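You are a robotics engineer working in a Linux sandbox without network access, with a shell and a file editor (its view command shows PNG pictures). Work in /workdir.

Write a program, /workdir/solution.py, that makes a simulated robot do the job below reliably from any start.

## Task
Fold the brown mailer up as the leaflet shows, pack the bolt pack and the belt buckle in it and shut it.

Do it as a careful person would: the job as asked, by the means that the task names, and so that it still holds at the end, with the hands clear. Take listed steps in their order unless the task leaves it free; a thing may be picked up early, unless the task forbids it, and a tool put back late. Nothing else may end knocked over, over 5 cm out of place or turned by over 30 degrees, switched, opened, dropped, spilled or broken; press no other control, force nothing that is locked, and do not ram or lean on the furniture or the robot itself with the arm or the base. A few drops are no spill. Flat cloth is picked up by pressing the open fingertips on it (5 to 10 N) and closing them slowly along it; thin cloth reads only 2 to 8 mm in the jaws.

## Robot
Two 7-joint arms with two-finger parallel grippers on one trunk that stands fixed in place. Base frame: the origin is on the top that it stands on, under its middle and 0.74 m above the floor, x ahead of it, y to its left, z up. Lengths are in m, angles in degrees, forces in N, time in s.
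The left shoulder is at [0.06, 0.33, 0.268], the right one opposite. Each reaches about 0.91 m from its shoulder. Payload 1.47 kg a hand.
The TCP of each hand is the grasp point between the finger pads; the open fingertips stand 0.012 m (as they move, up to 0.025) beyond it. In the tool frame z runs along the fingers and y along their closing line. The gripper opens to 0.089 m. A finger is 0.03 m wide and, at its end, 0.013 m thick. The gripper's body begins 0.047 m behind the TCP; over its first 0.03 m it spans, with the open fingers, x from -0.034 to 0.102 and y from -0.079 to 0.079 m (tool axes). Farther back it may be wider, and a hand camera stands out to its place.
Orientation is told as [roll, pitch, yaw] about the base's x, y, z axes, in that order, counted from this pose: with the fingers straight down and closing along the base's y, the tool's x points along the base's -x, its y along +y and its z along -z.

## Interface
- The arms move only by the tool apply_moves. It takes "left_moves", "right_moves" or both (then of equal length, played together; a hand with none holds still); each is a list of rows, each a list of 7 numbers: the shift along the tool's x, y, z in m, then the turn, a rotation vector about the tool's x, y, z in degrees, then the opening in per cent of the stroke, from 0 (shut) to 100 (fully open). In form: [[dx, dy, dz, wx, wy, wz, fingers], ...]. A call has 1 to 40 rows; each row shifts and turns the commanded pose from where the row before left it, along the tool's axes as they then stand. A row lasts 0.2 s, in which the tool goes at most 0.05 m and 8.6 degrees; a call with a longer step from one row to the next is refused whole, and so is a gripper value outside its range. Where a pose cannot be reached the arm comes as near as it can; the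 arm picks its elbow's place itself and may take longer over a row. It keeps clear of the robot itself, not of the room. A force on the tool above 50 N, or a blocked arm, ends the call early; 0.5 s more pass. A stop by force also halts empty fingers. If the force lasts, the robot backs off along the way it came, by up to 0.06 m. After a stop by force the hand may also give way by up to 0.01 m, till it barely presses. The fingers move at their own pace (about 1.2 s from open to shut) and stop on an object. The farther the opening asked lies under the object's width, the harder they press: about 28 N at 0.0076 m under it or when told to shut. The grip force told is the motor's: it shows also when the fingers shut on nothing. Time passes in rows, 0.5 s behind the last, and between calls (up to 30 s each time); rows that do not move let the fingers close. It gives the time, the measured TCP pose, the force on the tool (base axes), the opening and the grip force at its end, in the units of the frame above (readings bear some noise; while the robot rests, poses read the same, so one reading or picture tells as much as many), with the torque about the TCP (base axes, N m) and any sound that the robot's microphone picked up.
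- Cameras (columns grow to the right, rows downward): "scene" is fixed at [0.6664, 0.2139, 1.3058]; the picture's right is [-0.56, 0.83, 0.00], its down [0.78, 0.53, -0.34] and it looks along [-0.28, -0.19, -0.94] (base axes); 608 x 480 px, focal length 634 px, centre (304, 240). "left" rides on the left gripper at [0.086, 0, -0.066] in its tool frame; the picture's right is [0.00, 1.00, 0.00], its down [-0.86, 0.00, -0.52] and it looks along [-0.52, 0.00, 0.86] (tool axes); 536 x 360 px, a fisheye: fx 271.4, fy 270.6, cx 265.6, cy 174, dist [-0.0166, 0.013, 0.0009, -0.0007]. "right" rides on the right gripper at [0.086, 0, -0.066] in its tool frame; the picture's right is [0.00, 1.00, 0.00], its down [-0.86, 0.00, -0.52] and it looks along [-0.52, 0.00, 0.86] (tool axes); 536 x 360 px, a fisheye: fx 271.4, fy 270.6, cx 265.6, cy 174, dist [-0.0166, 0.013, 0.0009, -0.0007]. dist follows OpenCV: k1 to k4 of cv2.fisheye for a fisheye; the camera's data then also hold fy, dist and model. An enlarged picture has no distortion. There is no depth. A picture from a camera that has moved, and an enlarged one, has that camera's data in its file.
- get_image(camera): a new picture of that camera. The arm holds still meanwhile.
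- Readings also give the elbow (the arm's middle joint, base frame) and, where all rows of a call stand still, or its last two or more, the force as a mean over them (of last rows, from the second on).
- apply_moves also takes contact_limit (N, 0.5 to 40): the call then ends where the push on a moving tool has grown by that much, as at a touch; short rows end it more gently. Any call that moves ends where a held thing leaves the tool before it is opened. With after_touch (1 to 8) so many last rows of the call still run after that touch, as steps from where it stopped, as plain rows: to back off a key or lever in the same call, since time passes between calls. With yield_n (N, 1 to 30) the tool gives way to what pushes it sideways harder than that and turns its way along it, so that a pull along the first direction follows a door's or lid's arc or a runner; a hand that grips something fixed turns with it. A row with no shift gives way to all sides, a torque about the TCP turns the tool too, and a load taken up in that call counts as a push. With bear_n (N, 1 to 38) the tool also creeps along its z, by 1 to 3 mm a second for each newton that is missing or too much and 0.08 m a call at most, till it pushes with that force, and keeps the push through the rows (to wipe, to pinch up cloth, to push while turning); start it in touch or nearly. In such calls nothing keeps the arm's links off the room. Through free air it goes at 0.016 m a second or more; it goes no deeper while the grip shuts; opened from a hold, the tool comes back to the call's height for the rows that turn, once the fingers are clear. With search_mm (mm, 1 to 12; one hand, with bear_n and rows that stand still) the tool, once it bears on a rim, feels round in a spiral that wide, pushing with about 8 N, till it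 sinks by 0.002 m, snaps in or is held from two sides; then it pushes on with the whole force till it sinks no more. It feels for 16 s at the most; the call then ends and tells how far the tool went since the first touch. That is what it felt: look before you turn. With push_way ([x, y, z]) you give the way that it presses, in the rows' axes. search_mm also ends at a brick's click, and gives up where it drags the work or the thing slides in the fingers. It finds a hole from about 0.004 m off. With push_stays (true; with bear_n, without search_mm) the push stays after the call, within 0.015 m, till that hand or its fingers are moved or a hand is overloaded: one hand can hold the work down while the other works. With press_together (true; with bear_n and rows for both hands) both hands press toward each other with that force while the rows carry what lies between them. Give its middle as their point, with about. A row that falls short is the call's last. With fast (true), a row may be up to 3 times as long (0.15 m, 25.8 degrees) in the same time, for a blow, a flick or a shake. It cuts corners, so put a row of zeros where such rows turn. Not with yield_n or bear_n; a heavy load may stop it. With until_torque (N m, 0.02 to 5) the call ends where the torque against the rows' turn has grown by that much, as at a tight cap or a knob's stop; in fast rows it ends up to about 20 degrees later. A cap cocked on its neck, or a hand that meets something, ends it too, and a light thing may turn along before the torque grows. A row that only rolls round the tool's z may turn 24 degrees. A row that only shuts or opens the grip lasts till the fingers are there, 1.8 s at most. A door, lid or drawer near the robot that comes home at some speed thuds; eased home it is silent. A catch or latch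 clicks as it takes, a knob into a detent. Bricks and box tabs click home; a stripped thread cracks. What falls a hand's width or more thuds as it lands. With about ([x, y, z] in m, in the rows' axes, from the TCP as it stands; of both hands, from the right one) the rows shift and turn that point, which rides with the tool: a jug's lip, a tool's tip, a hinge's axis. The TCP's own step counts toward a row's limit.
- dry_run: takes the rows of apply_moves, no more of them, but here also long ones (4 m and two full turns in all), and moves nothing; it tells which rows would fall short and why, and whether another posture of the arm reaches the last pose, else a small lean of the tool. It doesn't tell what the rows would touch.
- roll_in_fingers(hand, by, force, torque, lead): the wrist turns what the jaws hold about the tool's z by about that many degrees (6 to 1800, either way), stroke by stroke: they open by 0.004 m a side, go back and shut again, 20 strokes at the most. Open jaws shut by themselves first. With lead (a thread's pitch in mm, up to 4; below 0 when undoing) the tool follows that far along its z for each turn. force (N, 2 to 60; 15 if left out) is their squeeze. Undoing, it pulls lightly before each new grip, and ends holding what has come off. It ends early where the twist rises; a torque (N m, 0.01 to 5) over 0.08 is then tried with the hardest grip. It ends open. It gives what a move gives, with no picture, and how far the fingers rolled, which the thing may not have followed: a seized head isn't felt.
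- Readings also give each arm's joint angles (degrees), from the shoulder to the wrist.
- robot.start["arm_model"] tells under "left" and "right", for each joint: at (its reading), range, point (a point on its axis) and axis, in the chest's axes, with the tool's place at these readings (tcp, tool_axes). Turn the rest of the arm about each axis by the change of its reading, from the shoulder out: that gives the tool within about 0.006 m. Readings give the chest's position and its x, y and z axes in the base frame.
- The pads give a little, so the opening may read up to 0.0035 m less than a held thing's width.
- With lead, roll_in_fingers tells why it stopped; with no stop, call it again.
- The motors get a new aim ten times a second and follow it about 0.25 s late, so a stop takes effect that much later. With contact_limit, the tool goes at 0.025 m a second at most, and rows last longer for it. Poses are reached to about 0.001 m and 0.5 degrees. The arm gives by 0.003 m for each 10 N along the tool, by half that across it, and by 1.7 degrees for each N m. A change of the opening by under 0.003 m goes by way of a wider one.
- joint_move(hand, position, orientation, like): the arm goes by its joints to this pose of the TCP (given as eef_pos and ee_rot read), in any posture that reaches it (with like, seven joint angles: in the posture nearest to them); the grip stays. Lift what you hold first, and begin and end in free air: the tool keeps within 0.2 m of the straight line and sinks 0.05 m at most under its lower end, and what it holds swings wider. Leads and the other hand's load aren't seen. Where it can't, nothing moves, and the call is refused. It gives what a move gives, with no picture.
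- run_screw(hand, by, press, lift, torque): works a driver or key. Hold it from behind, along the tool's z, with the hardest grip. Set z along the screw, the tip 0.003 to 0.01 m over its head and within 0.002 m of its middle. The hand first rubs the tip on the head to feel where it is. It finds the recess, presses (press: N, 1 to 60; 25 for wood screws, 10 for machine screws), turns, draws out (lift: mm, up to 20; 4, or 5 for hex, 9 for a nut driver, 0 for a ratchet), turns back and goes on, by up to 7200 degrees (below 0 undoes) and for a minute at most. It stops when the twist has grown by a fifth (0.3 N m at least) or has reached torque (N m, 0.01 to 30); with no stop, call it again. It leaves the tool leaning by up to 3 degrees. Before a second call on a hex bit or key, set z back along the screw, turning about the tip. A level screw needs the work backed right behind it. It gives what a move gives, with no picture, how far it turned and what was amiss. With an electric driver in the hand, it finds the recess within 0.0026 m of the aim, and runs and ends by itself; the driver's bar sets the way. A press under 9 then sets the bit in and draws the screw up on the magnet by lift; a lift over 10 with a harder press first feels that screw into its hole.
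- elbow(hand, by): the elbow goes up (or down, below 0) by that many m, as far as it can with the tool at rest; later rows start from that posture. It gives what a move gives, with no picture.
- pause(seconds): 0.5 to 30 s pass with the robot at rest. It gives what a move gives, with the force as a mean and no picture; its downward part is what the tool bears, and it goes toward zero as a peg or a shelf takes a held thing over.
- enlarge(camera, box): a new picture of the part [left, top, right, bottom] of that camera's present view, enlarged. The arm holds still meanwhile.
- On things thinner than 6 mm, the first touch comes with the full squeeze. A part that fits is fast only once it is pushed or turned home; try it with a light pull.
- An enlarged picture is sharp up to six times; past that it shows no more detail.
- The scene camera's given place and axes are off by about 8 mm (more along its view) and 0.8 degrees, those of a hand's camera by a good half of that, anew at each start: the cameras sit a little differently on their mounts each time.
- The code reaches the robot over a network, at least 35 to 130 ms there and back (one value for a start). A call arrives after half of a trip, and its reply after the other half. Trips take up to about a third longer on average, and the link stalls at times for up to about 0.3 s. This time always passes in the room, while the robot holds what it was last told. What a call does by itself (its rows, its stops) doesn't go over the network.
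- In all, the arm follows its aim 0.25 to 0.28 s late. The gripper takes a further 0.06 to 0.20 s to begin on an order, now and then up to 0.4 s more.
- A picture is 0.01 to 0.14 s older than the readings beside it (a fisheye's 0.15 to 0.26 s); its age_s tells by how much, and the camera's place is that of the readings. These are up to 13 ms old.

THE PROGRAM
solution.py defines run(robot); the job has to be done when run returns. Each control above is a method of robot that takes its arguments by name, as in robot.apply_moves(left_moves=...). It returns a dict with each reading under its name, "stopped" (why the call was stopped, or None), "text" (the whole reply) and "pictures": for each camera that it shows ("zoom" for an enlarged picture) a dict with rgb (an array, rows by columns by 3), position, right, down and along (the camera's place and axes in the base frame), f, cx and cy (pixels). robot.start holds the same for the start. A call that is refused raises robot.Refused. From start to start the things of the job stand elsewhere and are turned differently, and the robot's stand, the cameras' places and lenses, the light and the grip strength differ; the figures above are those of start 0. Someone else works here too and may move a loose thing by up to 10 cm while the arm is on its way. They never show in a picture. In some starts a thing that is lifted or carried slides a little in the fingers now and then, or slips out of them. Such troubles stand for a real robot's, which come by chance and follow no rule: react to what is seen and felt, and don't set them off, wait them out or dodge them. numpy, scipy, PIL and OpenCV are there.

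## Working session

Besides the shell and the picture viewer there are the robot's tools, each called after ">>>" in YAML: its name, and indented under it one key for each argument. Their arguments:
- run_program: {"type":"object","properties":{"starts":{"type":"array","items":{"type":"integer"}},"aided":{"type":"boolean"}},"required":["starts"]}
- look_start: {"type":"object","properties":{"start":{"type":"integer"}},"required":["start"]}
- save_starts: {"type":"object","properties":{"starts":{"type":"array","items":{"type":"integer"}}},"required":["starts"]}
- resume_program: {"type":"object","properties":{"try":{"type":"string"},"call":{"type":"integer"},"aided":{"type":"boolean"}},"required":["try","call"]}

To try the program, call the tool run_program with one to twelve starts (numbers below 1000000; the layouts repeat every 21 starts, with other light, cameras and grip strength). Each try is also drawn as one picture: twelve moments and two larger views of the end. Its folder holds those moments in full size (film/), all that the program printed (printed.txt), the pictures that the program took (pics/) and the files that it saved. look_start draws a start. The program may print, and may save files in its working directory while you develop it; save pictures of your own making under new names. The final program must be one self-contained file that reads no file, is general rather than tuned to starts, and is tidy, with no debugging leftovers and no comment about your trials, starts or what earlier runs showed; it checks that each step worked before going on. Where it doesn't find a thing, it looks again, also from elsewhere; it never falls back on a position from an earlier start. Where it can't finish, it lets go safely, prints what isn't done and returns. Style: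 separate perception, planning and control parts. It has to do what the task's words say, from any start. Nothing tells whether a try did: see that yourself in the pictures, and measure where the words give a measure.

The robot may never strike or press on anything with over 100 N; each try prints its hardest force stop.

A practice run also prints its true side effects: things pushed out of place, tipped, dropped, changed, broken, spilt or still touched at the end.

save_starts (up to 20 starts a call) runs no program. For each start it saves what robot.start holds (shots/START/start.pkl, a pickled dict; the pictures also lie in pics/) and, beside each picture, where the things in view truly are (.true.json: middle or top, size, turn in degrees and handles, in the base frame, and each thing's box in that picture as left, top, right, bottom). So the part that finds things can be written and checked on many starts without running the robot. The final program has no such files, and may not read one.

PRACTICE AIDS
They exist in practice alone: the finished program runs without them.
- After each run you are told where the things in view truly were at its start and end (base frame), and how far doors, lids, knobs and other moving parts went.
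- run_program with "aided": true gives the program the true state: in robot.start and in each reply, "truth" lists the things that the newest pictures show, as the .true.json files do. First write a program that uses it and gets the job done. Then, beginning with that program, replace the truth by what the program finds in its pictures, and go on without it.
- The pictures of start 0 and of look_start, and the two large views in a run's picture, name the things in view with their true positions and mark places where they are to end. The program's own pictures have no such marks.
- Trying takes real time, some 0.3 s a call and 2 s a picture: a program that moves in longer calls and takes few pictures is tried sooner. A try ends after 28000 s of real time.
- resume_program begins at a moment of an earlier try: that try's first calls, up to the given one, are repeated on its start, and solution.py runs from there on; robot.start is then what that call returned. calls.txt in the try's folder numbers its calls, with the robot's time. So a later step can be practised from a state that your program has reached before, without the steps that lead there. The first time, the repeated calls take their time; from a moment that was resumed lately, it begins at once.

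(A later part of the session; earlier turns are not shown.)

```bash
cd /workdir; cat dev/hook.py; grep -n "STEP" runs/072_start115/log.txt | tail -8; awk '/STEP.*shut/{f=1} f' runs/072_start115/log.txt | head -60 | cut -c1-260
```

```text
import pickle, sys
NP = [0]; JOB = []
def true_pose(r):
    """Pose of the mailer from all pivots that ride with the floor."""
    m = truth(r, 'brown mailer')
    return np.array([*m['centre'][:2], m['yaw']]) if m else None
def _picture(self, arm):
    self.arms.wait(.5)
    reply = self.arms.robot.get_image(camera=arm); data = reply['pictures'][arm]; NP[0] += 1
    job = JOB[0]; self.last = reply
    pickle.dump(dict(arm=arm, data=data, reading={k: v for k, v in self.arms.reply.items() if k not in ('pictures', 'truth')}, truth=reply.get('truth', []),
                     mount=self.mounts[arm].copy(), mailer=job.mailer.values.copy(), items=[(i.values.copy(), i.level) for i in job.items],
                     who=[sys._getframe(k).f_code.co_name for k in range(1, 6)]), open('p%02d.pkl' % NP[0], 'wb'))
    return Picture(data, self.mounts[arm], robot_spheres(self.arms.reply))
Eyes.picture = _picture
_init = Job.__init__
def _job(self, robot): _init(self, robot); JOB.append(self)
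Job.__init__ = _job
def _wrap(cls, name, after):
    f = getattr(cls, name)
    def g(self, *a, **k):
        try: out = f(self, *a, **k)
        except BaseException as e:
            after(self, a, k, e); raise
        after(self, a, k, out); return out
    setattr(cls, name, g)
def _caller(n=3):
    f = sys._getframe(n); names = []
    while f and len(names) < 2:
        if f.f_code.co_name not in ('g', 'right', 'grip', '<genexpr>', '_predicting', '_dropping'): names.append(f.f_code.co_name)
        f = f.f_back
    return '<'.join(names)
NC = [0]; LAST = ['']
def _note(self, a, k, out):
    r = self.reply; NC[0] += 1
    if r['stopped']: trace('   STOP', r['stopped'][:160])
    for l in r['text'].splitlines():
        if 'heard' in l: trace('   ', l[:100])
_wrap(Arms, 'note', _note)
def _changes(r):
    now = dict(w.split('=') for w in state(r).split() if '=' in w); old = LAST[0] or {}
    if not now: return ''
    LAST[0] = {**old, **now}; m = truth(r, 'brown mailer')
    things = ''
    for n in ('bolt pack', 'belt buckle'):
        t = truth(r, n)
        if t and LAST[0].get(n) != t['centre']: LAST[0][n] = t['centre']; things += f"{n[5:]}{t['centre']}y{t['yaw']:.0f}t{t['tilt']} "
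    return things + (f"M{m['centre'][0]:.3f},{m['centre'][1]:.3f},{m['yaw']:.0f}" + (f" tilt{m['tilt']}" if m['tilt'] else '') if m else '') + ' ' + ' '.join(f'{k}={v}' for k, v in now.items() if abs(float(v) - float(old.get(k, 0))) > 1)
def _move(self, a, k, out):
    arm = a[0]; r = self.reply
    trace('  t%.0f %s %s %s F%s w%.4f %s %s' % (r['t'], arm[0], _caller(), sys._getframe(2).f_locals.get('name', '') if sys._getframe(2).f_code.co_name == 'right' else '', np.round(self.force(arm)).astype(int), self.opening(arm), _changes(r), out if out else ''))
_wrap(Arms, 'move', _move)
def _prepare(self, a, k, out):
    trace('  t%.0f %s prepare %s' % (self.reply['t'], a[0][0], _caller()), out if isinstance(out, BaseException) else np.round(self.joints(a[0])).astype(int))
_wrap(Arms, 'prepare', _prepare)
KEY = lambda k: SHORT({'front': 'front wall', 'back': 'back wall', 'tuck': 'tuck flap'}.get(k, k)) if isinstance(k, str) else ('r' if k[1] > 0 else 'l') + SHORT({'outer': 'outer wall', 'top': 'wall top', 'inner': 'inner wall', 'wing': 'lid wing'}.get(k[0], k[0]))
def _found(self, a, k, out):
    M = a[0] if isinstance(a[0], Mailer) else a[1]; r = self.last; T = true_pose(r); tr = {SHORT(t['name']): t['now'] for t in r.get('truth', []) if 'now' in t and 'mailer' in t['name']}
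    trace(' SEEN p%02d' % NP[0], M.values[:3].round(4), 'err', None if T is None else np.r_[(M.values[:2] - T[:2]) * 1000, wrap(M.values[2] - T[2])].round(1),
          ' '.join('%s=%.0f/%s' % (KEY(k), M[k], '%.0f' % tr[KEY(k)] if KEY(k) in tr else '?') for k in PANELS if k != 'floor' and (M[k] or abs(tr.get(KEY(k), 0)) > 2)), out if isinstance(out, BaseException) else '')
_wrap(Eyes, 'find_mailer', _found); _wrap(Eyes, 'calibrate', _found)
def _item(self, a, k, out):
    it = a[0]; t = truth(self.last, it.name)
    trace(' SEEN p%02d' % NP[0], it.name, it.values.round(4), it.level, [i for i, s in enumerate(it.shapes) if s[2] is it.marks], 'err', t and np.r_[(it.values[:2] - t['centre'][:2]) * 1000, wrap(it.values[2] - t['yaw'])].round(1), out)
_wrap(Eyes, 'find_item', _item)
_fit = fit
def fit(body, pictures, folds=(), mount=None):
    q = _fit(body, pictures, folds, mount); trace('   fit p%02d %s %.2f' % (NP[0], body.name, q), '' if mount is None else (mount * 1000).round(1)); return q
_steps = Job.steps; STOP = [99]; FIRST = [0]
def steps(self):
    def logged(i, name, step):
        def f(*a):
            trace('STEP %d %s t%.0f' % (i, name, self.arms.reply['t']), 'room %.3f %.3f' % (self.room.front, self.room.end) if i == 1 else '')
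            pickle.dump(dict(t=self.arms.reply['t'], fixed=[self.mailer.keys.index(k) for k in self.mailer.fixed], mailer=self.mailer.values, items=[(it.values, it.level) for it in self.items], room=(self.room.front, self.room.end), mounts=self.eyes.mounts,
                             shift=self.shift, bulge=self.bulge, side=self.side, aim={h: (a.p, a.R, a.width) for h, a in self.arms.aim.items()},
                             hold=self.hold and (self.hold.args[0].__dict__, self.hold.keywords)), open('s%02d_%d.pkl' % (i, self.arms.reply['t']), 'wb'))
            try: step(*a)
            except BaseException as e: trace('TROUBLE', repr(e)); raise
        return f
    return [(name, folds, logged(i, name, step), *a) for i, (name, folds, step, *a) in enumerate(_steps(self))][FIRST[0]:STOP[0]]
Job.steps = steps
def _restore(self, robot):
    _job(self, robot)
    t = robot.start.get('t', 0)
    if t < 1: return
    s = min(STATES, key=lambda s: abs(s['t'] - t) + 50 * np.linalg.norm(np.subtract(s['aim']['right'][0], robot.start['right_eef_pos'])))
    trace('RESUMED at', t, 'state', s['t'], s['step'])
    self.mailer.values[:] = s['mailer']; self.mailer.fixed = {self.mailer.keys[i] for i in s['fixed']} if 'fixed' in s else {k for k in PANELS if self.mailer[k] == 90 and k != 'front'}
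    for it, (v, l) in zip(self.items, s['items']): it.values[:] = v; it.level = l
    self.arms.room = Room(*s['room'])
    for h in OTHER:
        self.eyes.mounts[h][:] = s['mounts'][h]; p, R, w = s['aim'][h]; self.arms.aim[h] = Hand(p, np.array(R), w)
    self.shift, self.bulge, self.side = s['shift'], s['bulge'], s['side']
    if s['hold']:
        f, kw = s['hold']; self.hold = partial(holder, Frame(f['x'], f['y'], f['yaw'], f['side']), **kw)
    self.mind(); FIRST[0] = s['step']; self.eyes.last = robot.start
Job.__init__ = _restore
def _through(self, arm, stroke, other_stays=True):
    text = self.robot.dry_run(**self.rows(arm, whole(stroke)))['text']
    if 'short' in text: trace('   DRY', len(whole(stroke)), np.round(self.joints(arm)), text[:260])
    return 'fall short' not in text or 'other arm' in text and not other_stays
_move0 = Arms.move
def _predicting(self, arm, path, *a, **k):
    q0, aim = self.joints(arm), self.aim[arm]
    try: return _move0(self, arm, path, *a, **k)
    finally:
        q = self.joints(arm); T = follow(arm, q0, [aim] + list(path))[0][:, 0]
        if np.linalg.norm(self.aim[arm].p - path[-1].p) < .001 and np.abs(T[-1] - q).max() > 8 or self.reply['stopped'] and 'blocked' in self.reply['stopped']:
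            trace('   DEV', np.round(q0), np.round(T[-1]), np.round(q), 'J4max %.0f' % T[:, 3].max())
        g = self.room.gaps(arm, q, None)[:8].min()
        if g < .012: trace('   NEAR %.3f' % g, np.round(q))
Arms.move = _predicting
Arms.gets_through = _through
def _short(self, a, k, out):
    for l in self.reply['text'].splitlines():
        if 'out of reach' in l: trace('   SHORT', l[:200])
_wrap(Arms, 'note', _short)

_swing = Arms.swing
def _swinging(self, arm, posture, hand=None):
    q0 = self.joints(arm)
    try: return _swing(self, arm, posture, hand)
    except BaseException as e: trace('   SWING', repr(e)[:200]); raise
    finally:
        q = self.joints(arm); d = np.abs(q - posture).max(); e = np.linalg.norm(spheres(arm, q) - spheres(arm, posture), axis=2).max()
        L = np.linspace(q0, q, 30); g = self.room.gaps(arm, L, self.joints(OTHER[arm]))
        print('J', arm[0], int(hand is not None), *q0.round(1), *posture.round(1), *q.round(1), '%.3f %.3f %.1f' % (e, g[:10].min(), self.reply['t']), file=JLOG, flush=True)
        if e > .04 or g[:10].min() < .008: trace('   OFF t%.0f' % self.reply['t'], arm[0], 'goal' if hand else 'way', q0.round(), posture.round(), q.round(), 'moved %.3f gap %.3f #%d odd %.0f' % (e, g[:10].min(), g[:10].min(1).argmin(), oddness(arm, posture)[0]))
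JLOG = open('joints.txt', 'w')
Arms.swing = _swinging
_route = Route.__init__
def _routing(self, room, arm, start, goal, other):
    _route(self, room, arm, start, goal, other)
    if self.wanted < .027 or not self.waypoints: trace('   ROUTE', arm[0], '%.3f' % self.wanted, len(self.waypoints), start.round(), goal.round())
Route.__init__ = _routing
358:STEP 15 packing the belt buckle t832 
408:STEP 15 packing the belt buckle t964 
413:STEP 16 folding the second wing t968 
449:STEP 17 shutting the lid t1064 
470:STEP 17 shutting the lid t1119 
491:STEP 17 shutting the lid t1170 
512:STEP 17 shutting the lid t1228 
532:STEP 17 shutting the lid t1280 
STEP 17 shutting the lid t1064 
  t1076 l go_to<prepare  F[0 0 0] w0.0700 M0.284,-0.070,-61  
  t1076 l prepare shut<f [ 2 53 22 93 34 90 36]
  t1078 l shut<f  F[1 1 0] w0.0700 pack[0.3, -0.094, 0.012]y-152t0 buckle[0.251, -0.031, 0.014]y-150t180 M0.280,-0.072,-61  
  t1082 r go_to<prepare  F[ 0  0 -1] w0.0848 M0.280,-0.072,-61  
  t1082 r prepare shut<f [-92 -20 128 103  18  99 -89]
  t1084 r shut<f  F[0 1 0] w0.0848 M0.280,-0.072,-61  
  t1089 r shut<f  F[-1  3  1] w0.0634 M0.281,-0.072,-61 l=69 tf=105 
  t1090 r shut<f  F[ 2 -1  7] w0.0679 M0.281,-0.072,-61 l=85 tf=92 
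  t1093 r shut<f  F[0 1 0] w0.0000 M0.280,-0.072,-61  
   STOP stopped in row 13 (right hand): the force on the tool changed by as much as was asked; the commanded pose now lies on the row's line, as far along as the tool g
  t1096 r shut<f  F[0 0 3] w0.0000 buckle[0.251, -0.032, 0.014]y-150t180 M0.280,-0.072,-61 tf=90 True
  t1098 r shut<f  F[0 0 0] w0.0000 pack[0.3, -0.095, 0.012]y-152t0 M0.280,-0.072,-61  
  t1100 l shut<f  F[0 0 0] w0.0700 M0.280,-0.072,-61  
  t1113 l prepare park<shut [-44 -24  44 126  17  72  -7]
TROUBLE Trouble('something keeps the lid from going right down')
  t1118 r prepare pictures<find_mailer [-107   40  148  138  -12   71  130]
   fit p49 mailer 0.80 
   fit p49 mailer 0.98 
   fit p49 mailer 0.98 
 SEEN p49 [  0.2806  -0.0709 -60.9484] err [0.6 1.1 0.1] fw=87/87 bw=86/85 l=101/86 tf=62/90 rfe=90/90 rbe=90/90 row=90/90 rwt=90/86 riw=90/93 rlw=90/96 lfe=90/? lbe=90/? low=90/? lwt=90/92 liw=90/? llw=90/95 
STEP 17 shutting the lid t1119 
  t1133 l prepare shut<f [-1 54 27 93 31 88 39]
  t1135 l shut<f  F[ 0  0 -1] w0.0700 pack[0.297, -0.096, 0.012]y-153t0 buckle[0.249, -0.033, 0.014]y-151t180 M0.278,-0.073,-61  
  t1140 r go_to<prepare  F[0 0 0] w0.0843 M0.278,-0.073,-61  
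  t1140 r prepare shut<f [-86 -22 120 103  20 100  88]
  t1142 r shut<f  F[ 0 -1  0] w0.0843 M0.278,-0.073,-61  
  t1147 r shut<f  F[-7 -3  8] w0.0656 pack[0.301, -0.094, 0.012]y-152t0 buckle[0.251, -0.031, 0.014]y-150t180 M0.281,-0.072,-61  
  t1149 r shut<f  F[ 0 -4 11] w0.0695 pack[0.299, -0.096, 0.012]y-153t0 buckle[0.25, -0.033, 0.014]y-151t180 M0.279,-0.074,-61  
   STOP stopped in row 3 (right hand): the held thing left the tool; the commanded pose is now the measured one
  t1152 r shut<f  F[ 0 -1  0] w0.0000 pack[0.298, -0.097, 0.012]y-153t0 buckle[0.249, -0.034, 0.014]y-151t180 M0.278,-0.075,-61  
   STOP stopped in row 13 (right hand): the force on the tool changed by as much as was asked; the commanded pose now lies on the row's line, as far along as the tool g
  t1155 r shut<f  F[0 0 2] w0.0000 M0.278,-0.075,-61  True
  t1157 r shut<f  F[-1 -1  0] w0.0000 M0.278,-0.075,-61  
  t1159 l shut<f  F[-1  0  0] w0.0698 M0.278,-0.075,-61  
  t1167 l prepare park<shut [-45 -24  45 126  18  72  -8]
TROUBLE Trouble('something keeps the lid from going right down')
  t1169 r prepare pictures<find_mailer [-93  48 139 138 -22  75 141]
   fit p50 mailer 0.80 
   fit p50 mailer 0.97 
   fit p50 mailer 0.97 
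 SEEN p50 [  0.2786  -0.0735 -61.3309] err [ 0.6  1.5 -0.3] fw=87/87 bw=86/84 l=101/86 tf=62/90 rfe=90/90 rbe=90/89 row=90/90 rwt=90/86 riw=90/93 rlw=90/96 lfe=90/? lbe=90/? low=90/? lwt=90/92 liw=90/? llw=90/95 
STEP 17 shutting the lid t1170 
  t1184 l prepare shut<f [ 0 54 25 93 32 89 38]
  t1186 l shut<f  F[1 0 1] w0.0698 pack[0.295, -0.098, 0.012]y-153t0 buckle[0.247, -0.035, 0.014]y-151t180 M0.275,-0.076,-61  
  t1191 r go_to<prepare  F[0 0 0] w0.0851 M0.275,-0.076,-61  
  t1191 r prepare shut<f [-21  33  76 105 -15  98 125]
  t1193 r shut<f  F[0 1 0] w0.0851 M0.275,-0.076,-61  
  t1198 r shut<f  F[-6 -4  8] w0.0662 pack[0.297, -0.097, 0.012]y-152t0 buckle[0.248, -0.033, 0.014]y-151t180 M0.277,-0.075,-61  
  t1200 r shut<f  F[-1 -3 12] w0.0700 pack[0.296, -0.098, 0.012]y-153t0 buckle[0.247, -0.035, 0.014]y-151t180 M0.276,-0.076,-61  
   STOP stopped in row 3 (right hand): the held thing left the tool; the commanded pose is now the measured one
  t1204 r shut<f  F[0 0 0] w0.0000 pack[0.295, -0.099, 0.012]y-153t0 buckle[0.246, -0.036, 0.014]y-151t180 M0.275,-0.077,-61  
   STOP stopped in row 13 (right hand): the force on the tool changed by as much as was asked; the commanded pose now lies on the row's line, as far along as the tool g
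  t1207 r shut<f  F[1 0 3] w0.0000 M0.275,-0.077,-61  True
  t1208 r shut<f  F[0 0 0] w0.0000 M0.275,-0.077,-61  
  t1211 l shut<f  F[0 0 0] w0.0698 M0.275,-0.077,-61  
  t1226 l prepare park<shut [-45 -24  45 126  18  72  -8]
TROUBLE Trouble('something keeps the lid from going right down')
  t1227 r prepare pictures<find_mailer [-101   45  144  139  -17   73  136]
   fit p51 mailer 0.79 
```

```bash
cd /workdir; grep -A45 EMULATED runs/072_start110/log.txt | cut -c1-240 | head -70
```

```text
EMULATED DROP at [ 0.12  -0.05   0.114] aimed u 0.110
  t873 l carry<fetch  F[ 0  0 -1] w0.0584 pack[0.295, -0.205, 0.009]y-149t0 M0.286,-0.072,-61  
  t876 l carry<fetch  F[0 0 0] w0.0000 M0.286,-0.072,-61  
   AFTER M0.286,-0.072,-61 
   LIES bolt pack [ 0.122 -0.057  0.009] yaw -88 tilt 0
   LIES belt buckle [-0.294  0.109  0.011] yaw -89 tilt 0
TROUBLE Trouble('emulated slip')
  t882 l prepare park<recover [-45 -24  45 125  18  73  -8]
  t885 r prepare pictures<find_mailer [ 55 -35 -19 138  -2  70 120]
   fit p42 mailer 0.95 
   fit p42 mailer 0.94 
   fit p42 mailer 0.94 
 SEEN p42 [  0.2868  -0.0702 -61.4861] err [ 0.8  1.8 -0.5] fw=90/90 bw=85/86 l=-30/-33 tf=57/60 rfe=90/90 rbe=90/90 row=90/90 rwt=90/91 riw=90/88 lfe=90/? lbe=90/? low=90/? lwt=90/93 liw=90/? llw=94/94 
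STEP 14 packing the bolt pack t886 
  t889 r prepare pictures<find_item [ 77 -47 -36 146 -26  76  25]
   fit p43 bolt pack 0.74 
 SEEN p43 bolt pack [  0.2937  -0.2042 210.8626] 0.0 [0] err [-1.3  0.8 -0.1] True
  t897 r go_to<prepare  F[0 0 0] w0.0298 M0.286,-0.072,-61  
  t897 r prepare carry_by_wall<make_room [ 91 -12 -28 143  -8  48  40]
   STOP stopped in row 14 (right hand): the force on the tool changed by as much as was asked; the commanded pose now lies on the row's line, as far along as the tool g
  t900 r reach<carry_by_wall  F[1 0 3] w0.0298 M0.286,-0.072,-60  True
TROUBLE Trouble('the right hand has met something in its way')
  t901 r withdraw<recover  F[0 1 3] w0.0421 M0.286,-0.072,-60  
  t904 r withdraw<recover  F[ 0  0 -1] w0.0421 M0.286,-0.072,-60  
  t906 r prepare pictures<find_mailer [ 54 -35 -18 138  -1  70 120]
   fit p44 mailer 0.94 
   fit p44 mailer 0.94 
   fit p44 mailer 0.94 
 SEEN p44 [  0.2871  -0.0703 -61.2837] err [ 1.1  1.7 -1.3] fw=90/90 bw=85/86 l=-30/-33 tf=57/60 rfe=90/90 rbe=90/90 row=90/90 rwt=90/91 riw=90/88 lfe=90/? lbe=90/? low=90/? lwt=90/93 liw=90/? llw=94/94 
STEP 14 packing the bolt pack t907 
  t910 r prepare pictures<find_item [ 72 -51 -34 148 -27  78  27]
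   fit p45 bolt pack 0.78 
 SEEN p45 bolt pack [  0.2942  -0.2043 210.3863] 0.0 [0] err [-0.8  0.7 -0.6] True
  t918 r go_to<prepare  F[0 0 0] w0.0304 M0.286,-0.072,-60  
  t918 r prepare carry_by_wall<make_room [ 91 -12 -28 143  -8  48  40]
   STOP stopped in row 14 (right hand): the force on the tool changed by as much as was asked; the commanded pose now lies on the row's line, as far along as the tool g
  t922 r reach<carry_by_wall  F[0 0 1] w0.0304 M0.287,-0.072,-60  True
TROUBLE Trouble('the right hand has met something in its way')
  t923 r withdraw<recover  F[0 0 2] w0.0418 M0.287,-0.072,-60 llw=91 
  t925 r withdraw<recover  F[0 0 0] w0.0418 M0.287,-0.072,-60  
  t928 r prepare pictures<find_mailer [ 54 -35 -18 138  -1  70 120]
   fit p46 mailer 0.93 
   fit p46 mailer 0.93 
   fit p46 mailer 0.93 
 SEEN p46 [  0.2878  -0.0705 -60.6697] err [ 0.8  1.5 -0.7] fw=90/90 bw=85/86 l=-30/-33 tf=57/60 rfe=90/90 rbe=90/90 row=90/90 rwt=90/91 riw=90/88 lfe=90/? lbe=90/? low=90/? lwt=90/93 liw=90/? llw=92/91 
STEP 14 packing the bolt pack t929 
```

```bash
cd /workdir; cat src/d_strokes.py
```

```text
# ====================================================================== planning: the strokes
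# A stroke is a dict of paths of the hand, in the order of their use. It is laid out in the mailer's frame for the
# side at +u; a mirrored frame gives the other side.

def slant(deg):
    """The direction in the v-z plane that rises by `deg` from +v."""
    return np.array([0, cos(deg), sin(deg)])


def on_front_wall(u, angle, reach):
    return np.array([u, -HALF_DEPTH, CARD / 2]) + reach * slant(180 - angle)


def on_lid(u, wall, lid, reach):
    """A point of the lid; `wall` and `lid` are the rise of the back wall and of the lid."""
    return np.array([u, HALF_DEPTH, CARD / 2]) + WALL * slant(wall) + reach * slant(lid)


def slide(start, goal, by, bulge=(0, 0)):
    """The frames of a mailer that slides from start to goal and turns by `by` on the way."""
    return [Frame(start.x + (goal.x - start.x) * f + bulge[0] * sin(180 * f),
                  start.y + (goal.y - start.y) * f + bulge[1] * sin(180 * f), start.yaw + by * f)
            for f in np.linspace(0, 1, 15)[1:]]


def work_place(room, side, shift):
    """Where the mailer stands while this side is worked on: its flap then overhangs the table's edge."""
    if side > 0:
        return Frame(min(.29, room.front - .06), shift - .07, -60)
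    return Frame(room.front - .092, shift - .085, 147)


def way_round(room, box, items):
    """The shift of the work places and the bulge of the slide to the first, such that the card keeps clear of the items."""
    outline = np.array([(*point, 0) for panel in PANELS.values() for a, b in zip(panel[3], panel[3][1:])
                        for point in np.linspace(a, b, 5)])
    low = outline[(np.abs(outline[:, 1]) < .12) & (outline[:, 0] < 0)]

    def merit(shift, bulge):
        first = work_place(room, 1, shift)
        swept = [frame.to_base(outline) for frame in slide(box, first, -((box.yaw - first.yaw) % 360), bulge)[3:]]
        swept = np.concatenate(swept + [work_place(room, -1, shift).to_base(low)])
        gap = min(np.linalg.norm(swept - item.frame.origin, axis=1).min() - item.size[0] / 2 for item in items)
        return min(gap, .025) - .2 * shift - .02 * np.linalg.norm(np.subtract(bulge, (.06, -.02)))
    return max(((shift, (x, y)) for shift in (0, .02, .04, .06) for x in (.03, .06) for y in (-.05, -.02, .01)), key=lambda w: merit(*w))


def parking(arm, width):
    return [Frame(0, 0, 0).hand((.45, -handedness(arm) * y, .25), UP, U, width) for y in (.36, .28)]


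def view_stroke(target, azimuth, elevation, distance, roll, width):
    """Sets the hand's camera off from the target by that bearing and distance, with the target clear of the fingers."""
    R = Frame(0, 0, 0).hand((0, 0, 0), bearing(azimuth, elevation + 17), bearing(azimuth, elevation - 73)).R
    R = turn(bearing(azimuth, elevation), roll) @ R
    return dict(view=[Hand(target + distance * bearing(azimuth, elevation) - R @ (.086, 0, -.066), R, width)])


def pinch_place(room, box):
    """Where the flat blank has to lie for its front wall to be pinched."""
    return Frame(room.front - .066, np.clip(box.y, -.12, .05), np.clip(box.yaw, 35, 50))


def drag_stroke(room, box, goal, u):
    """Sets the open fingertips on the flat blank at u and draws it towards the goal, as far as they stay over the table.

    The blank turns with fingers on a side wall; with fingers on its floor it only slides."""
    by = wrap(goal.yaw - box.yaw) if u else 0
    beyond = max(0, Frame(goal.x, goal.y, box.yaw + by).to_base(u * U)[0] - room.front + .06)
    hands = [frame.hand((u, 0, .009), UP, U if u else V, STROKE)
             for frame in [box] + slide(box, Frame(goal.x - beyond, goal.y, 0), by)]
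    return dict(approach=[hands[0].backed(.11), hands[0]], drag=hands)


def stroke_end(frame, path):
    """Where a thing ends that follows the hand along a level path."""
    spin = path[-1].R @ path[0].R.T
    x, y, _ = path[-1].p + spin @ (frame.origin - path[0].p)
    return Frame(x, y, frame.yaw + np.degrees(np.arctan2(spin[1, 0], spin[0, 0])))


def front_wall_stroke(box, skew, angle):
    """Pinches the front wall where it overhangs the table, and folds it from `angle` to well past upright."""
    def pinch(angle, width=0.):
        along = slant(180 - angle)
        return box.hand(on_front_wall(.06, angle, .036), along * cos(skew) + U * sin(skew), U * cos(skew) - along * sin(skew), width)
    start = pinch(angle, .03)
    return dict(approach=[start.backed(.06).shifted(.1 * UP), start.backed(.06), start],
                fold=[pinch(a) for a in np.linspace(angle, 130, 14)],
                ease=[pinch(a) for a in range(120, 79, -10)],
                leave=[pinch(80, .03), pinch(80, .03).backed(.09)])


def holder(box, angle, width=0., u=-.046, reach=.028, lean=22):
    """The hand that holds the mailer by its front wall and leans away from the side that is worked on."""
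    return box.hand(on_front_wall(u, angle, reach), slant(180 - angle) * cos(lean) - U * sin(lean), -U, width)


def carry_stroke(frames, angle, grip):
    """Grips the front wall, which stands at about `angle`, and slides the mailer through the frames."""
    start = holder(frames[0], 86, .05, **grip).shifted(frames[0].axes @ (0, -.04 * cos(angle), 0))
    end = holder(frames[-1], 86, .04, **grip)
    return dict(approach=[start.backed(.07), start],
                carry=[holder(frame, 90, **grip) for frame in frames],
                leave=[holder(frames[-1], 86, **grip), end, end.backed(.08)])


def lid_stroke(box, start, **ways):
    """Pinches the lid's wing and leads the back wall and the lid from `start` through these pairs of their angles."""
    def pinch(angles, width=0.):
        return box.hand(on_lid(.108, *angles, .072), U, slant(angles[1]), width)
    first, last = pinch(start, .04), pinch(ways['ease'][-1], .04)
    return dict(approach=[first.backed(.05).shifted(.08 * UP), first.backed(.05), first],
                **{name: [pinch(angles) for angles in way] for name, way in ways.items()}, leave=[last, last.backed(.06)])


def back_wall_stroke(box, wall, lid):
    """Folds the back wall as far as it goes, by way of the lid."""
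    return lid_stroke(box, (wall, lid), lift=np.linspace((wall, lid), (70, 70), 8),
                      fold=[(a, 75) for a in (80, 90, 100, 110, 120, 130, 140, 148, 154)],
                      ease=[(140, 73), (125, 68), (105, 62), (88, 55)])


def lid_tilt_stroke(box, wall, lid, upright):
    """Sets the back wall and the lid upright, or lays the lid back. The lid's crease springs back by about 28 degrees."""
    end, past = ((90, 88), (90, 118)) if upright else ((wall, wall - 38), (wall, wall - 66))
    return lid_stroke(box, (wall, lid), fold=np.linspace((wall, lid), past, 9), ease=np.linspace(past, end, 4))


def ear_stroke(box, out):
    """Sweeps the front (out = -1) or back (out = 1) ear round with the shut fingers, far past square."""
    def paddle(angle):
        rise, roll, swing = 36, 0, 0
        if out > 0:
            rise, roll = np.interp(angle, (50, 110), (29, 36)), np.interp(angle, (40, 80), (30, 0))
            swing = np.interp(angle, (0, 50, 100), (0, -15, 0))
        along, outward = bearing(-out * angle, 0), bearing(out * (90 - angle), 0)
        aim = bearing(swing, rise), slant(90 - roll)
        R = Frame(0, 0, 0).hand((0, 0, 0), *aim).R
        clear = CARD / 2 + .015 * abs(outward @ R[:, 0]) + .008 * abs(outward @ R[:, 1])
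        return box.hand(np.array([.09, out * HALF_DEPTH, .022 if out > 0 else .034]) + .038 * along + clear * outward, *aim)
    start = paddle(0).shifted(box.axes @ (0, out * .022, 0))
    return dict(approach=[start.shifted(box.axes @ (.07, 0, .05 * (out < 0))), start.shifted(box.axes @ (.05, 0, 0)), start],
                fold=[paddle(a) for a in (0, 20, 40, 60, 80, 100, 120, 135, 160 if out > 0 else 153)],
                leave=[paddle(120), paddle(90), paddle(90).shifted(box.axes @ (.075, 0, .01))])


def astride(box, u, z, pitch=90, width=.034):
    """The hand astride the side wall, told by the tip of its inner finger."""
    middle = np.array([u, 0, z]) - width / 2 * bearing(0, pitch + 90)
    return box.hand(middle, bearing(0, pitch) - np.interp(pitch, (45, 65), (0, .2)) * V, -V, width)


def wall_grip(box, z, width):
    return astride(box, .09 - width / 2, z, 90, width)


def side_wall_stroke(box, bent):
    """Scoops the side flap up, rolls it over the ears, and squeezes and draws its tabs into the floor's slots.

    A flap that is bent already is taken from above. The fingertip slides only under a light load, or it would curl."""
    def scoop(angle, pitch, width=0., reach=.112):
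        u, _, z = np.array([.0933, 0, CARD / 2]) + reach * bearing(0, angle) + .01 * bearing(0, angle - 90)
        return astride(box, u, z, pitch, width)

    def path(*points):
        return [astride(box, *p) for p in points]
    if bent:
        start = dict(approach=path((.14, .15, 50, .085), (.085, .078, 50, .085)),
                     lift=path((.036, .09, 50, .085), *np.linspace((.036, .09, 50, .085), (.077, .074, 60, .028), 12)))
    else:
        start = dict(approach=path((.26, .08, 42, 0), (.25, -.025, 42, 0), (.207, -.025, 42, 0)),
                     lift=[scoop(a, 42) for a in range(0, 61, 10)] + [scoop(75, 45, .034, .1), scoop(90, 55, .034, .082)]
                     + path((.092, .079, 62), (.083, .073, 65, .028)))
    return dict(**start, crease=path((.079, .066, 65, .022), (.081, .06, 65, .018)),
                ease=path((.081, .069, 62, .022), (.077, .073, 56, .028)),
                roll=path((.072, .071, 55, .034), (.068, .067, 55, .04), (.065, .058, 58, .04), (.063, .046, 68, .038),
                          (.063, .032, 85), (.064, .022)),
                squeeze=path((.072, .022, 90, .025), (.078, .024, 90, .019)) + [wall_grip(box, .029, .009), wall_grip(box, .033, .002)],
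                draw=[wall_grip(box, .018, .002)],
                release=[wall_grip(box, .022, .002), wall_grip(box, .022, .03), wall_grip(box, .085, .03)],
                press=path((.086, .085, 90, 0), (.086, .07, 90, 0), (.086, .055, 90, 0)),
                leave=path((.086, .1, 90, 0)))


def turn_stroke(box, frames):
    """Carries the mailer by its finished side wall."""
    def grip(frame, z=.04, width=0.):
        return frame.mirrored(box.side).hand((.09, -.01, z), UP, -V, width)
    return dict(approach=[grip(box, .12, .03), grip(box, width=.03)],
                carry=[grip(box)] + [grip(f, .044) for f in frames] + [grip(frames[-1])],
                leave=[grip(frames[-1], width=.03), grip(frames[-1], .13, .03)])


def tuck_stroke(box, wall, lid):
    """Pinches the tuck flap's end and folds it a little past square; it has to stay springy to hold the lid."""
    def pinch(angle, width=0.):
        along = slant(lid + angle)
        return box.hand(on_lid(.057, wall, lid, LID) + .027 * along, U + .2 * along, along, width)
    return dict(approach=[pinch(0, .08).backed(.1), pinch(0, .08)],
                fold=[pinch(a) for a in range(0, 111, 10)],
                ease=[pinch(a) for a in (95, 80, 65)],
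                leave=[pinch(65, .03), pinch(65, .03).backed(.1)])


def on_wing(wall, lid, angle, reach):
    """A point of the wing, and the direction in which the wing stands from its hinge."""
    across = U * cos(angle) + slant(lid + 90) * sin(angle)
    return on_lid(WING_HINGE, wall, lid, .066) + reach * across, across


def wing_bend_stroke(box, wall, lid):
    """Pinches the wing and bends it up."""
    def pinch(angle, width=0.):
        return box.hand(*on_wing(wall, lid, angle, .028), slant(lid), width)
    return dict(approach=[pinch(0, .06).backed(.08), pinch(0, .06)],
                fold=[pinch(a) for a in range(0, 81, 10)],
                ease=[pinch(60), pinch(45)],
                leave=[pinch(45, .03), pinch(45, .03).backed(.06)])


def wing_squeeze_stroke(box, wall, lid, lower):
    """Sweeps the wing over with one finger and squeezes it towards the lid, so far that it springs back to just past square.

    With `lower`, the same grip then tips the lid forwards."""
    def sweep(angle):
        tip = on_wing(wall, lid, angle, .04)[0] + .003 * on_wing(wall, lid, angle - 90, 0)[1]
        return box.hand(tip - .03 * slant(lid + 90), U, slant(lid), .052)

    def squeeze(rise, width=.012 if lower else .014):
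        tip = on_lid(.05 + .004 * lower, wall, rise, .066) + .007 * slant(rise + 90)
        return box.hand(tip, U + .3 * lower * slant(rise), slant(rise), width)
    rest = 125 if lower else lid
    return dict(approach=[sweep(15).backed(.05), sweep(15)],
                sweep=[sweep(a) for a in range(30, 141, 10)],
                squeeze=[squeeze(lid, .052), squeeze(lid)],
                lower=[squeeze(a) for a in np.linspace(lid, 151, 11) if lower],
                leave=[squeeze(136)] * lower + [squeeze(rest), squeeze(rest, .04), squeeze(rest, .04).backed(.1)])


def item_grip(item, frame, level, lean, way):
    """The shut hand on an item at that frame and level. The wrist leans along its length; the camera is at the end `way`."""
    height = level + .35 * item.size[2] + .012 * abs(sin(lean))
    tip = item.grip - .006 * sin(lean), 0, height
    return frame.hand(tip, bearing(0, 90 - lean), way * bearing(0, -lean), item.size[1]).opened(0.)


def pick_stroke(item, lean, way):
    grip = item_grip(item, item.frame, item.level, lean, way)
    round_it = grip.opened(.056 if item.level else .074)
    return dict(approach=[round_it.backed(.1), round_it.backed(.035)], down=[round_it], lift=[grip.shifted(.02 * UP)])


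def place_strokes(room, box, item, lean, way, goal, packed):
    """Ways to carry the picked item to the goal, turning either way round, and to set it down there.

    It stays over the table and goes low, except near the mailer. One that is packed comes in past the lid's wings, and is
    eased against the back wall to leave room for the tuck flap."""
    def carried(frame):
        apart = box_gap(box.from_base(frame.origin), *TRAY)
        return item_grip(item, frame, np.interp(apart, (.09, .14), (.085, .035)), lean, way)
    u = box.from_base(item.frame.origin)[0]
    gates = [box.to_base((np.clip(u, -.19, most), v, 0)) for most, v in ((.19, -.005), (.12, -.05), (.19, -.09))]
    gates = [Frame(x, y, goal.yaw) for x, y, _ in gates if x < max(room.front - .04, goal.x + .01)] if packed else [goal]
    down = item_grip(item, goal, CARD * packed + .002, lean, way)
    rest = down.shifted(box.axes @ (0, .009 * packed, 0))
    free = rest.opened(item.size[1] + .007)
    by = wrap(goal.yaw - item.frame.yaw)
    return [dict(carry=[carried(frame) for frame in [item.frame] + slide(item.frame, gate, spin) + [goal]],
                 lower=[down], settle=[rest], leave=[free, free.shifted(.09 * UP)])
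            for gate in gates for spin in (by, by - 360 * np.sign(by)) if abs(spin) < 290]


def well_packed(box, item):
    """Whether the item lies in its half of the mailer, clear of the lid's wing and, if it is tall, of the holding hand."""
    outline = box.from_base(item.rim()[:, 0])[:, :2]
    return (outline > (-.005, -.058)).all() and (outline < (.073 if item.size[2] < .03 else .035, .064)).all()


def packing_place(room, shift, item):
    """The work place, or a place beside it where the mailer leaves more room for the hand round an item on the table."""
    home = work_place(room, 1, shift)
    hand = item.frame.to_base([(item.grip + along, across, 0) for along in (-.025, .025) for across in (-.08, 0, .08)])
    places = [Frame(home.x, home.y + by, home.yaw) for by in (0, -.04, .04, -.08, .08)]
    return home if item.level else max(places, key=lambda place: min(box_gap(place.from_base(hand), *TRAY).min(), .04))


def cramped(box, item, others):
    """Whether a wall of the mailer or another item is where a finger has to go."""
    fingers = item.frame.to_base([(item.grip, across, .01) for across in (-.04, .04)])
    if item.level:
        return (np.abs(box.from_base(fingers)[:, :2]) > (.084, .054)).any()
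    return any(cdist(fingers, other.rim()[:, 0]).min() < .02 for other in others if not other.level)


def free_spots(room, box, item, others):
    """Places on the table from where the item is easily packed, whichever way it lies."""
    front = min(.29, room.front - .065)
    spots = [(front, box.y + .27), (.21, box.y + .24), (front, box.y + .33), (front, box.y - .23), (front, box.y - .29)]
    return [spot for spot in spots if np.linalg.norm(spot - item.values[:2]) > .03
            and all(np.linalg.norm(spot - other.values[:2]) > .12 for other in others)]


def shove_strokes(room, box, item, others):
    """Groups of ways to push an item that cannot be gripped, with the shut fingers; those towards a free spot come first."""
    def stroke(azimuth, back, camera):
        along = bearing(azimuth, 0)
        behind = ((item.frame.origin - item.rim()[:, 0]) @ along).max()
        first, last = (Frame(0, 0, 0).hand(item.frame.origin + (by - behind) * along + .009 * UP, back, camera) for by in (-.028, .07))
        return dict(approach=[first.shifted(.09 * UP)], down=[first], push=[last], leave=[last.shifted(.09 * UP - .01 * along)])

    def distance_left(azimuth):
        return cdist([item.values[:2] + .07 * bearing(azimuth, 0)[:2]], spots).min()
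    spots = free_spots(room, box, item, others)
    azimuths = [a for a in item.frame.yaw + np.arange(0, 360, 30) if distance_left(a) < cdist([item.values[:2]], spots).min()]
    return [[stroke(a, back, bearing(a + spin, 0)) for back in (UP, bearing(a, 55), bearing(a - 70, 55), bearing(a + 70, 55))
             for spin in (0, 90, 180, 270)] for a in sorted(azimuths, key=distance_left)]


def nudge_stroke(box, item):
    """Draws an item away from a side wall with one fingertip on its top, while the other finger holds that wall back."""
    box, top = box.mirrored(1 if box.from_base(item.frame.origin)[0] > 0 else -1), item.level + item.size[2]
    first = astride(box, .068, top - .006, 104, 0)
    push = [astride(box, .05 - width, top - .0075, 104, width) for width in np.linspace(0, .035, 8)]
    return dict(approach=[first.shifted(.09 * UP)], down=[first], push=[first.shifted(-.0015 * UP)] + push,
                leave=[push[-1].shifted(.09 * UP)])


def backstop_strokes(box):
    """Ways to set the open fingertips behind the back wall, with the camera out of the other hand's way."""
    stops = [box.hand((-.02, HALF_DEPTH + .006, .03), slant(rise), camera, .07) for rise, camera in ((18, -UP), (8, UP))]
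    return [dict(approach=[stop.backed(.06), stop], leave=[stop.backed(.08)]) for stop in stops]


def shut_stroke(box):
    """Straddles the ridge of lid and tuck flap, leads the flap in behind the front wall and presses the lid down."""
    def spanning(lid, clear, front, width):
        rear = on_lid(0, 89, lid, .05) + (CARD / 2 + clear) * slant(lid - 90)
        across = unit(front - rear)
        return box.hand((front - width / 2 * across) if front[2] > .07 else (rear + width / 2 * across), np.cross(across, U), U, width)

    def straddle(lid, tuck, clear, width):
        on_flap = on_lid(0, 89, lid, LID) + .036 * slant(lid + tuck) + CARD / 2 * slant(lid + tuck - 90)
        return spanning(lid, clear, on_flap, width)

    def press(lid):
        return spanning(lid, 0, np.array([0, -.06, .07]), .066)

    def seat(z):
        return box.hand((0, -.035, z), UP, U)
    start = straddle(116, 52, .02, .085)
    return dict(approach=[start.backed(.06), start],
                lead=[straddle(*a) for a in ((125, 62, .02, .085), (133, 76, .014, .085), (139, 92, .008, .078),
                                             (144, 104, .004, .07), (149, 112, 0, .062), (154, 110, 0, .062), (158, 107, 0, .062))],
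                press=[press(164), press(173), press(177)],
                leave=[press(177).backed(.04), seat(.11)],
                seat=[seat(.08), seat(WALL + CARD + .0005)],
                away=[seat(.14)])
```

```bash
cd /workdir; cat src/e_control.py
```

```text
# ====================================================================== control

class Arms:
    """Moves the arms and keeps the newest readings."""

    def __init__(self, robot, room):
        self.robot, self.room, self.reply = robot, room, robot.start
        self.aim = {}
        for arm in OTHER:
            self.aim[arm] = self.measured(arm)
        self.clicks = 0
        self.begun = {arm: self.joints(arm) for arm in OTHER}      # the posture in which the present stroke began
        self.shunned = {arm: [] for arm in OTHER}                  # such postures from which the arm did not get through

    def note(self, reply):
        self.reply = reply
        self.clicks += sum(line.count('click') for line in reply['text'].splitlines() if 'heard' in line)

    def measured(self, arm):
        R = Rotation.from_euler('xyz', self.reply[arm + '_ee_rot'], degrees=True).as_matrix() @ FINGERS_DOWN
        width = self.aim[arm].width if arm in self.aim else self.opening(arm)
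        return Hand(self.reply[arm + '_eef_pos'], R, width)

    def joints(self, arm):
        return np.array(self.reply[arm + '_joint angles'], float)

    def opening(self, arm):
        return float(np.clip(self.reply[arm + '_gripper_width'], 0, STROKE))

    def force(self, arm):
        return np.array(self.reply[arm + '_ft_force'], float)

    def rows(self, arm, path):
        rows = []
        for last, hand in zip([self.aim[arm]] + path, path):
            spin = np.degrees(Rotation.from_matrix(last.R.T @ hand.R).as_rotvec())
            rows.append([float(x) for x in (*last.R.T @ (hand.p - last.p), *spin, min(100, 100 * hand.width / STROKE))])
        return {arm + '_moves': rows}

    def gets_through(self, arm, stroke, other_stays=True):
        """Asks the robot itself, and moves nothing."""
        text = self.robot.dry_run(**self.rows(arm, whole(stroke)))['text']
        return 'fall short' not in text or 'other arm' in text and not other_stays

    def move(self, arm, path, step=.012, swing=5, carrying=False, **options):
        """Takes the hand along the path. Tells whether a touch, where one was asked for, ended the move.

        Card may slide out of the fingers, unless the hand is carrying."""
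        hands = between([self.aim[arm]] + list(path), step, swing)
        while hands:
            batch, hands = hands[:40], hands[40:]
            self.note(self.robot.apply_moves(**self.rows(arm, batch), **options))
            self.aim[arm] = batch[-1]
            stopped = self.reply['stopped'] or ''
            short = 'out of reach' in self.reply['text']
            if stopped or short:
                self.aim[arm] = self.measured(arm)
            if short or 'blocked' in stopped:
                self.shunned[arm].append(self.begun[arm])
            if 'changed by as much' in stopped:
                return True
            if 'left the tool' in stopped and not carrying:
                row = re.search(r'row (\d+)', stopped)
                hands = between([self.aim[arm]] + batch[int(row[1]) - 1 if row else -1:] + hands, step, swing)
            elif stopped or short:
                raise Trouble(f'the {arm} arm did not get through: {stopped or "it fell short"}')
        return False

    def reach(self, arm, path, limit=5.):
        """Takes the hand along a path that should be free, and stops if it meets something."""
        if self.move(arm, path, step=.005, contact_limit=limit):
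            raise Trouble(f'the {arm} hand has met something in its way')

    def grip(self, arm, width):
        if abs(width - self.aim[arm].width) > .001:
            self.move(arm, [self.aim[arm].opened(width)])

    def postures(self, arm, paths, other, at, margin):
        """Yields the index of a path and a posture to begin it in, the most comfortable first."""
        for score, index, first in best_postures(self.room, arm, paths, self.joints(arm), other, at):
            if score > margin and (len(paths[index]) == 1 or all(np.abs(first - bad).max() > 20 for bad in self.shunned[arm])):
                yield index, first

    def comfort(self, arm, first, path, other, at):
        track, arrived = follow(arm, first, path)
        return comfort(self.room, arm, track, other, at)[0] if arrived[0] else -np.inf

    def prepare(self, arm, *strokes, either_way=False, at=AT_WORK, margin=.004, aside=-np.inf, clear_of=None):
        """Brings the hand to the start of one of the strokes, in a posture that suits all of it, and gives that stroke.

        With either_way, the hand may also be turned by half a turn about the fingers. The whole arm starts at least
        `aside` out on its own side, and clear of the other arm as it stands or, with clear_of, as it is going to."""
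        if self.in_work(arm):
            self.withdraw(arm)
        if either_way:
            strokes += tuple({name: [hand.flipped() for hand in path] for name, path in s.items()} for s in strokes)
        paths, other = [whole(stroke) for stroke in strokes], self.joints(OTHER[arm])
        found = self.postures(arm, paths, other if clear_of is None else clear_of, at, margin)
        for index, first in islice((way for way in found if outwards(arm, way[1]) > aside), 5):
            if self.go_to(arm, first, paths[index][0]):
                as_planned = np.abs(self.joints(arm) - first).max() < 10
                if len(paths[index]) == 1 or ((as_planned or self.comfort(arm, self.joints(arm), paths[index], other, at) > 0)
                                              and self.gets_through(arm, strokes[index], other_stays=False)):
                    return strokes[index]
                self.shunned[arm].append(first)
        raise NoWay(f'the {arm} arm finds no way to its work')

    def prepare_past(self, arm, strokes, at, margin):
        """Like prepare, but the other arm first goes to where it leaves the most room."""
        paths, other = [whole(stroke) for stroke in strokes], OTHER[arm]
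        for index, first in islice(self.postures(arm, paths, None, at, margin), 1):
            places = [[hand] for place in parking(other, 0.) for hand in (place, place.flipped())]
            parked = [q for _, _, q in best_postures(self.room, other, places, self.joints(other), first, IN_AIR) if outwards(other, q) > .13]
            if parked and self.comfort(arm, first, paths[index], parked[0], at) > margin:
                self.park(other, first)
                return self.prepare(arm, *strokes, at=at, margin=margin)
        raise NoWay(f'the {arm} arm does not reach its work')

    def park(self, arm, clear_of=None):
        """Takes the arm out of the other's way."""
        places = parking(arm, self.aim[arm].width)
        if clear_of is not None or min(np.linalg.norm(place.p - self.aim[arm].p) for place in places) > .02:
            self.prepare(arm, *(dict(park=[place]) for place in places), either_way=True, at=IN_AIR, aside=.13, clear_of=clear_of)

    def go_to(self, arm, posture, hand):
        """Takes the arm round all obstacles to the posture that has its hand at `hand`. Tells whether there was a way.

        The robot may take up another posture than it is asked to, so each leg is checked from the readings."""
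        for _ in range(4):
            route = Route(self.room, arm, self.joints(arm), posture, self.joints(OTHER[arm]))
            for waypoint in route.waypoints:
                if route.clearance(self.joints(arm), waypoint)[0] < .8 * route.wanted:
                    break
                last = waypoint is route.waypoints[-1]
                try:
                    self.swing(arm, waypoint, hand if last else None)
                except self.robot.Refused:
                    return False
                if last:
                    self.begun[arm] = posture
                    self.grip(arm, hand.width)
                    return True
            else:
                break
        return False

    def swing(self, arm, posture, hand=None):
        """Goes to the posture by the joints, with the hand just at `hand` if that is given. A stopped arm goes back."""
        def go(posture, hand=None):
            (p,), (R,) = tool_pose(arm, posture) if hand is None else ([hand.p], [hand.R])
            self.note(self.robot.joint_move(hand=arm, position=p.tolist(), orientation=roll_pitch_yaw(R), like=posture.tolist()))
            self.aim[arm] = self.measured(arm) if self.reply['stopped'] else Hand(p, R, self.aim[arm].width)
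            return self.reply['stopped']
        before = self.joints(arm)
        stopped = go(posture, hand)
        if stopped:
            go(before)
            raise Trouble(f'the {arm} arm was stopped on its way: {stopped}')

    def wait(self, seconds):
        self.note(self.robot.pause(seconds=seconds))

    def feel(self, arm, what, low, high):
        """Checks by the opening that the shut fingers hold what they should."""
        if self.opening(arm) > high:
            self.wait(1)
        if not low < self.opening(arm) < high:
            raise Trouble(f'the {arm} hand has not got {what}')

    def in_work(self, arm):
        return self.room.depth_in_work(self.aim[arm].p) > .008

    def withdraw(self, arm):
        """Opens the fingers and draws the hand out of the work, backwards or else upwards."""
        self.grip(arm, min(STROKE, max(self.opening(arm) + .012, .035)))
        back = -self.aim[arm].R[:, 2]
        for way in (back, UP, unit(UP + U), unit(back + UP)):
            path = [self.aim[arm], self.aim[arm].shifted(.08 * way)]
            gaps = self.room.gaps(arm, follow(arm, self.joints(arm), path)[0][:, 0], None)[:len(self.room.fixed)].min(0)
            if gaps.min() < min(.004, gaps[0] - .001):
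                continue
            try:
                self.move(arm, path[1:], step=.008)
            except (Trouble, self.robot.Refused) as trouble:
                print(trouble)
            if not self.in_work(arm):
                return
        raise Trouble(f'the {arm} hand does not come free')


class Eyes:
    """Takes the hands' cameras to where they see things."""

    def __init__(self, arms):
        self.arms, self.mounts = arms, {arm: np.zeros(6) for arm in OTHER}

    def picture(self, arm):
        self.arms.wait(.5)
        data = self.arms.robot.get_image(camera=arm)['pictures'][arm]
        return Picture(data, self.mounts[arm], robot_spheres(self.arms.reply))

    def pictures(self, arm, target, bearings, distance, rolls=(0, 180, 90, -90)):
        """Pictures of the target, from each of the bearings that the arm can reach."""
        for azimuth, elevation in bearings:
            views = [view_stroke(np.array(target), azimuth, elevation, distance, roll, self.arms.aim[arm].width) for roll in rolls]
            try:
                self.arms.prepare(arm, *views, at=IN_AIR, margin=.015)
                yield self.picture(arm)
            except NoWay:
                continue

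    def calibrate(self, arm, mailer):
        """Finds the flat blank, and from several views of it how the camera truly sits on the hand. Gives the pictures."""
        views = ((-.11, (0, -30)), (0, (-100, -140, -70)), (.11, (0, -30)), (0, (100, 50)))
        for elevations in ((73, 60), (56, 66)):
            pictures = []
            for y, azimuths in views:
                bearings = [(handedness(arm) * a, e) for e in elevations for a in azimuths]
                pictures += islice(self.pictures(arm, (.22, handedness(arm) * y, 0), bearings, .38, rolls=(0,)), 1)
            self.mounts[arm][:] = 0
            if len(pictures) > 1:
                search(mailer, pictures, np.arange(.06, .38, .016), np.arange(-.26, .27, .016), range(0, 360, 9))
                if fit(mailer, pictures, mount=self.mounts[arm]) > .6:
                    return pictures
        raise Trouble('the flat blank is not found')

    def find_mailer(self, mailer, azimuth, folds):
        """Sees where the mailer is and how these folds stand. A fold that isn't as expected is seen from a second side too."""
        target, expected, good = mailer.frame.to_base((0, .03, .02)), {key: mailer[key] for key in folds}, []
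        bearings = [(azimuth + a, e) for a, e in ((0, 62), (30, 66), (-30, 66), (0, 48), (70, 70), (-70, 70))]
        for picture in self.pictures('right', target, bearings, .36):
            if locate_mailer(mailer, good + [picture], expected):
                if good or all(abs(mailer[key] - angle) < 15 for key, angle in expected.items()):
                    return
                good.append(picture)
        if not good:
            raise Trouble('the mailer is not found')

    def find_item(self, item, box, *likely):
        """Looks for the item round the likely places and then all along the table. Tells whether it is found."""
        along_table = sorted(((.2, y) for y in (-.4, -.17, -.04, .09, .2, .38)), key=lambda place: abs(place[1] - likely[0][1]))
        for middle in (*likely, *along_table):
            arm = 'left' if middle[1] > box.y + .05 else 'right'
            away = np.degrees(np.arctan2(middle[1] - SHOULDER[arm][1], middle[0] - SHOULDER[arm][0]))
            bearings = [(away + a, e) for a, e in ((0, 73), (60, 73), (-60, 73), (0, 55), (90, 55), (-90, 55))]
            self.arms.park(OTHER[arm])
            for picture in islice(self.pictures(arm, (*middle[:2], 0), bearings, .32), 2):
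                if locate_item(item, picture, middle, .16, box):
                    return True
        return False
```

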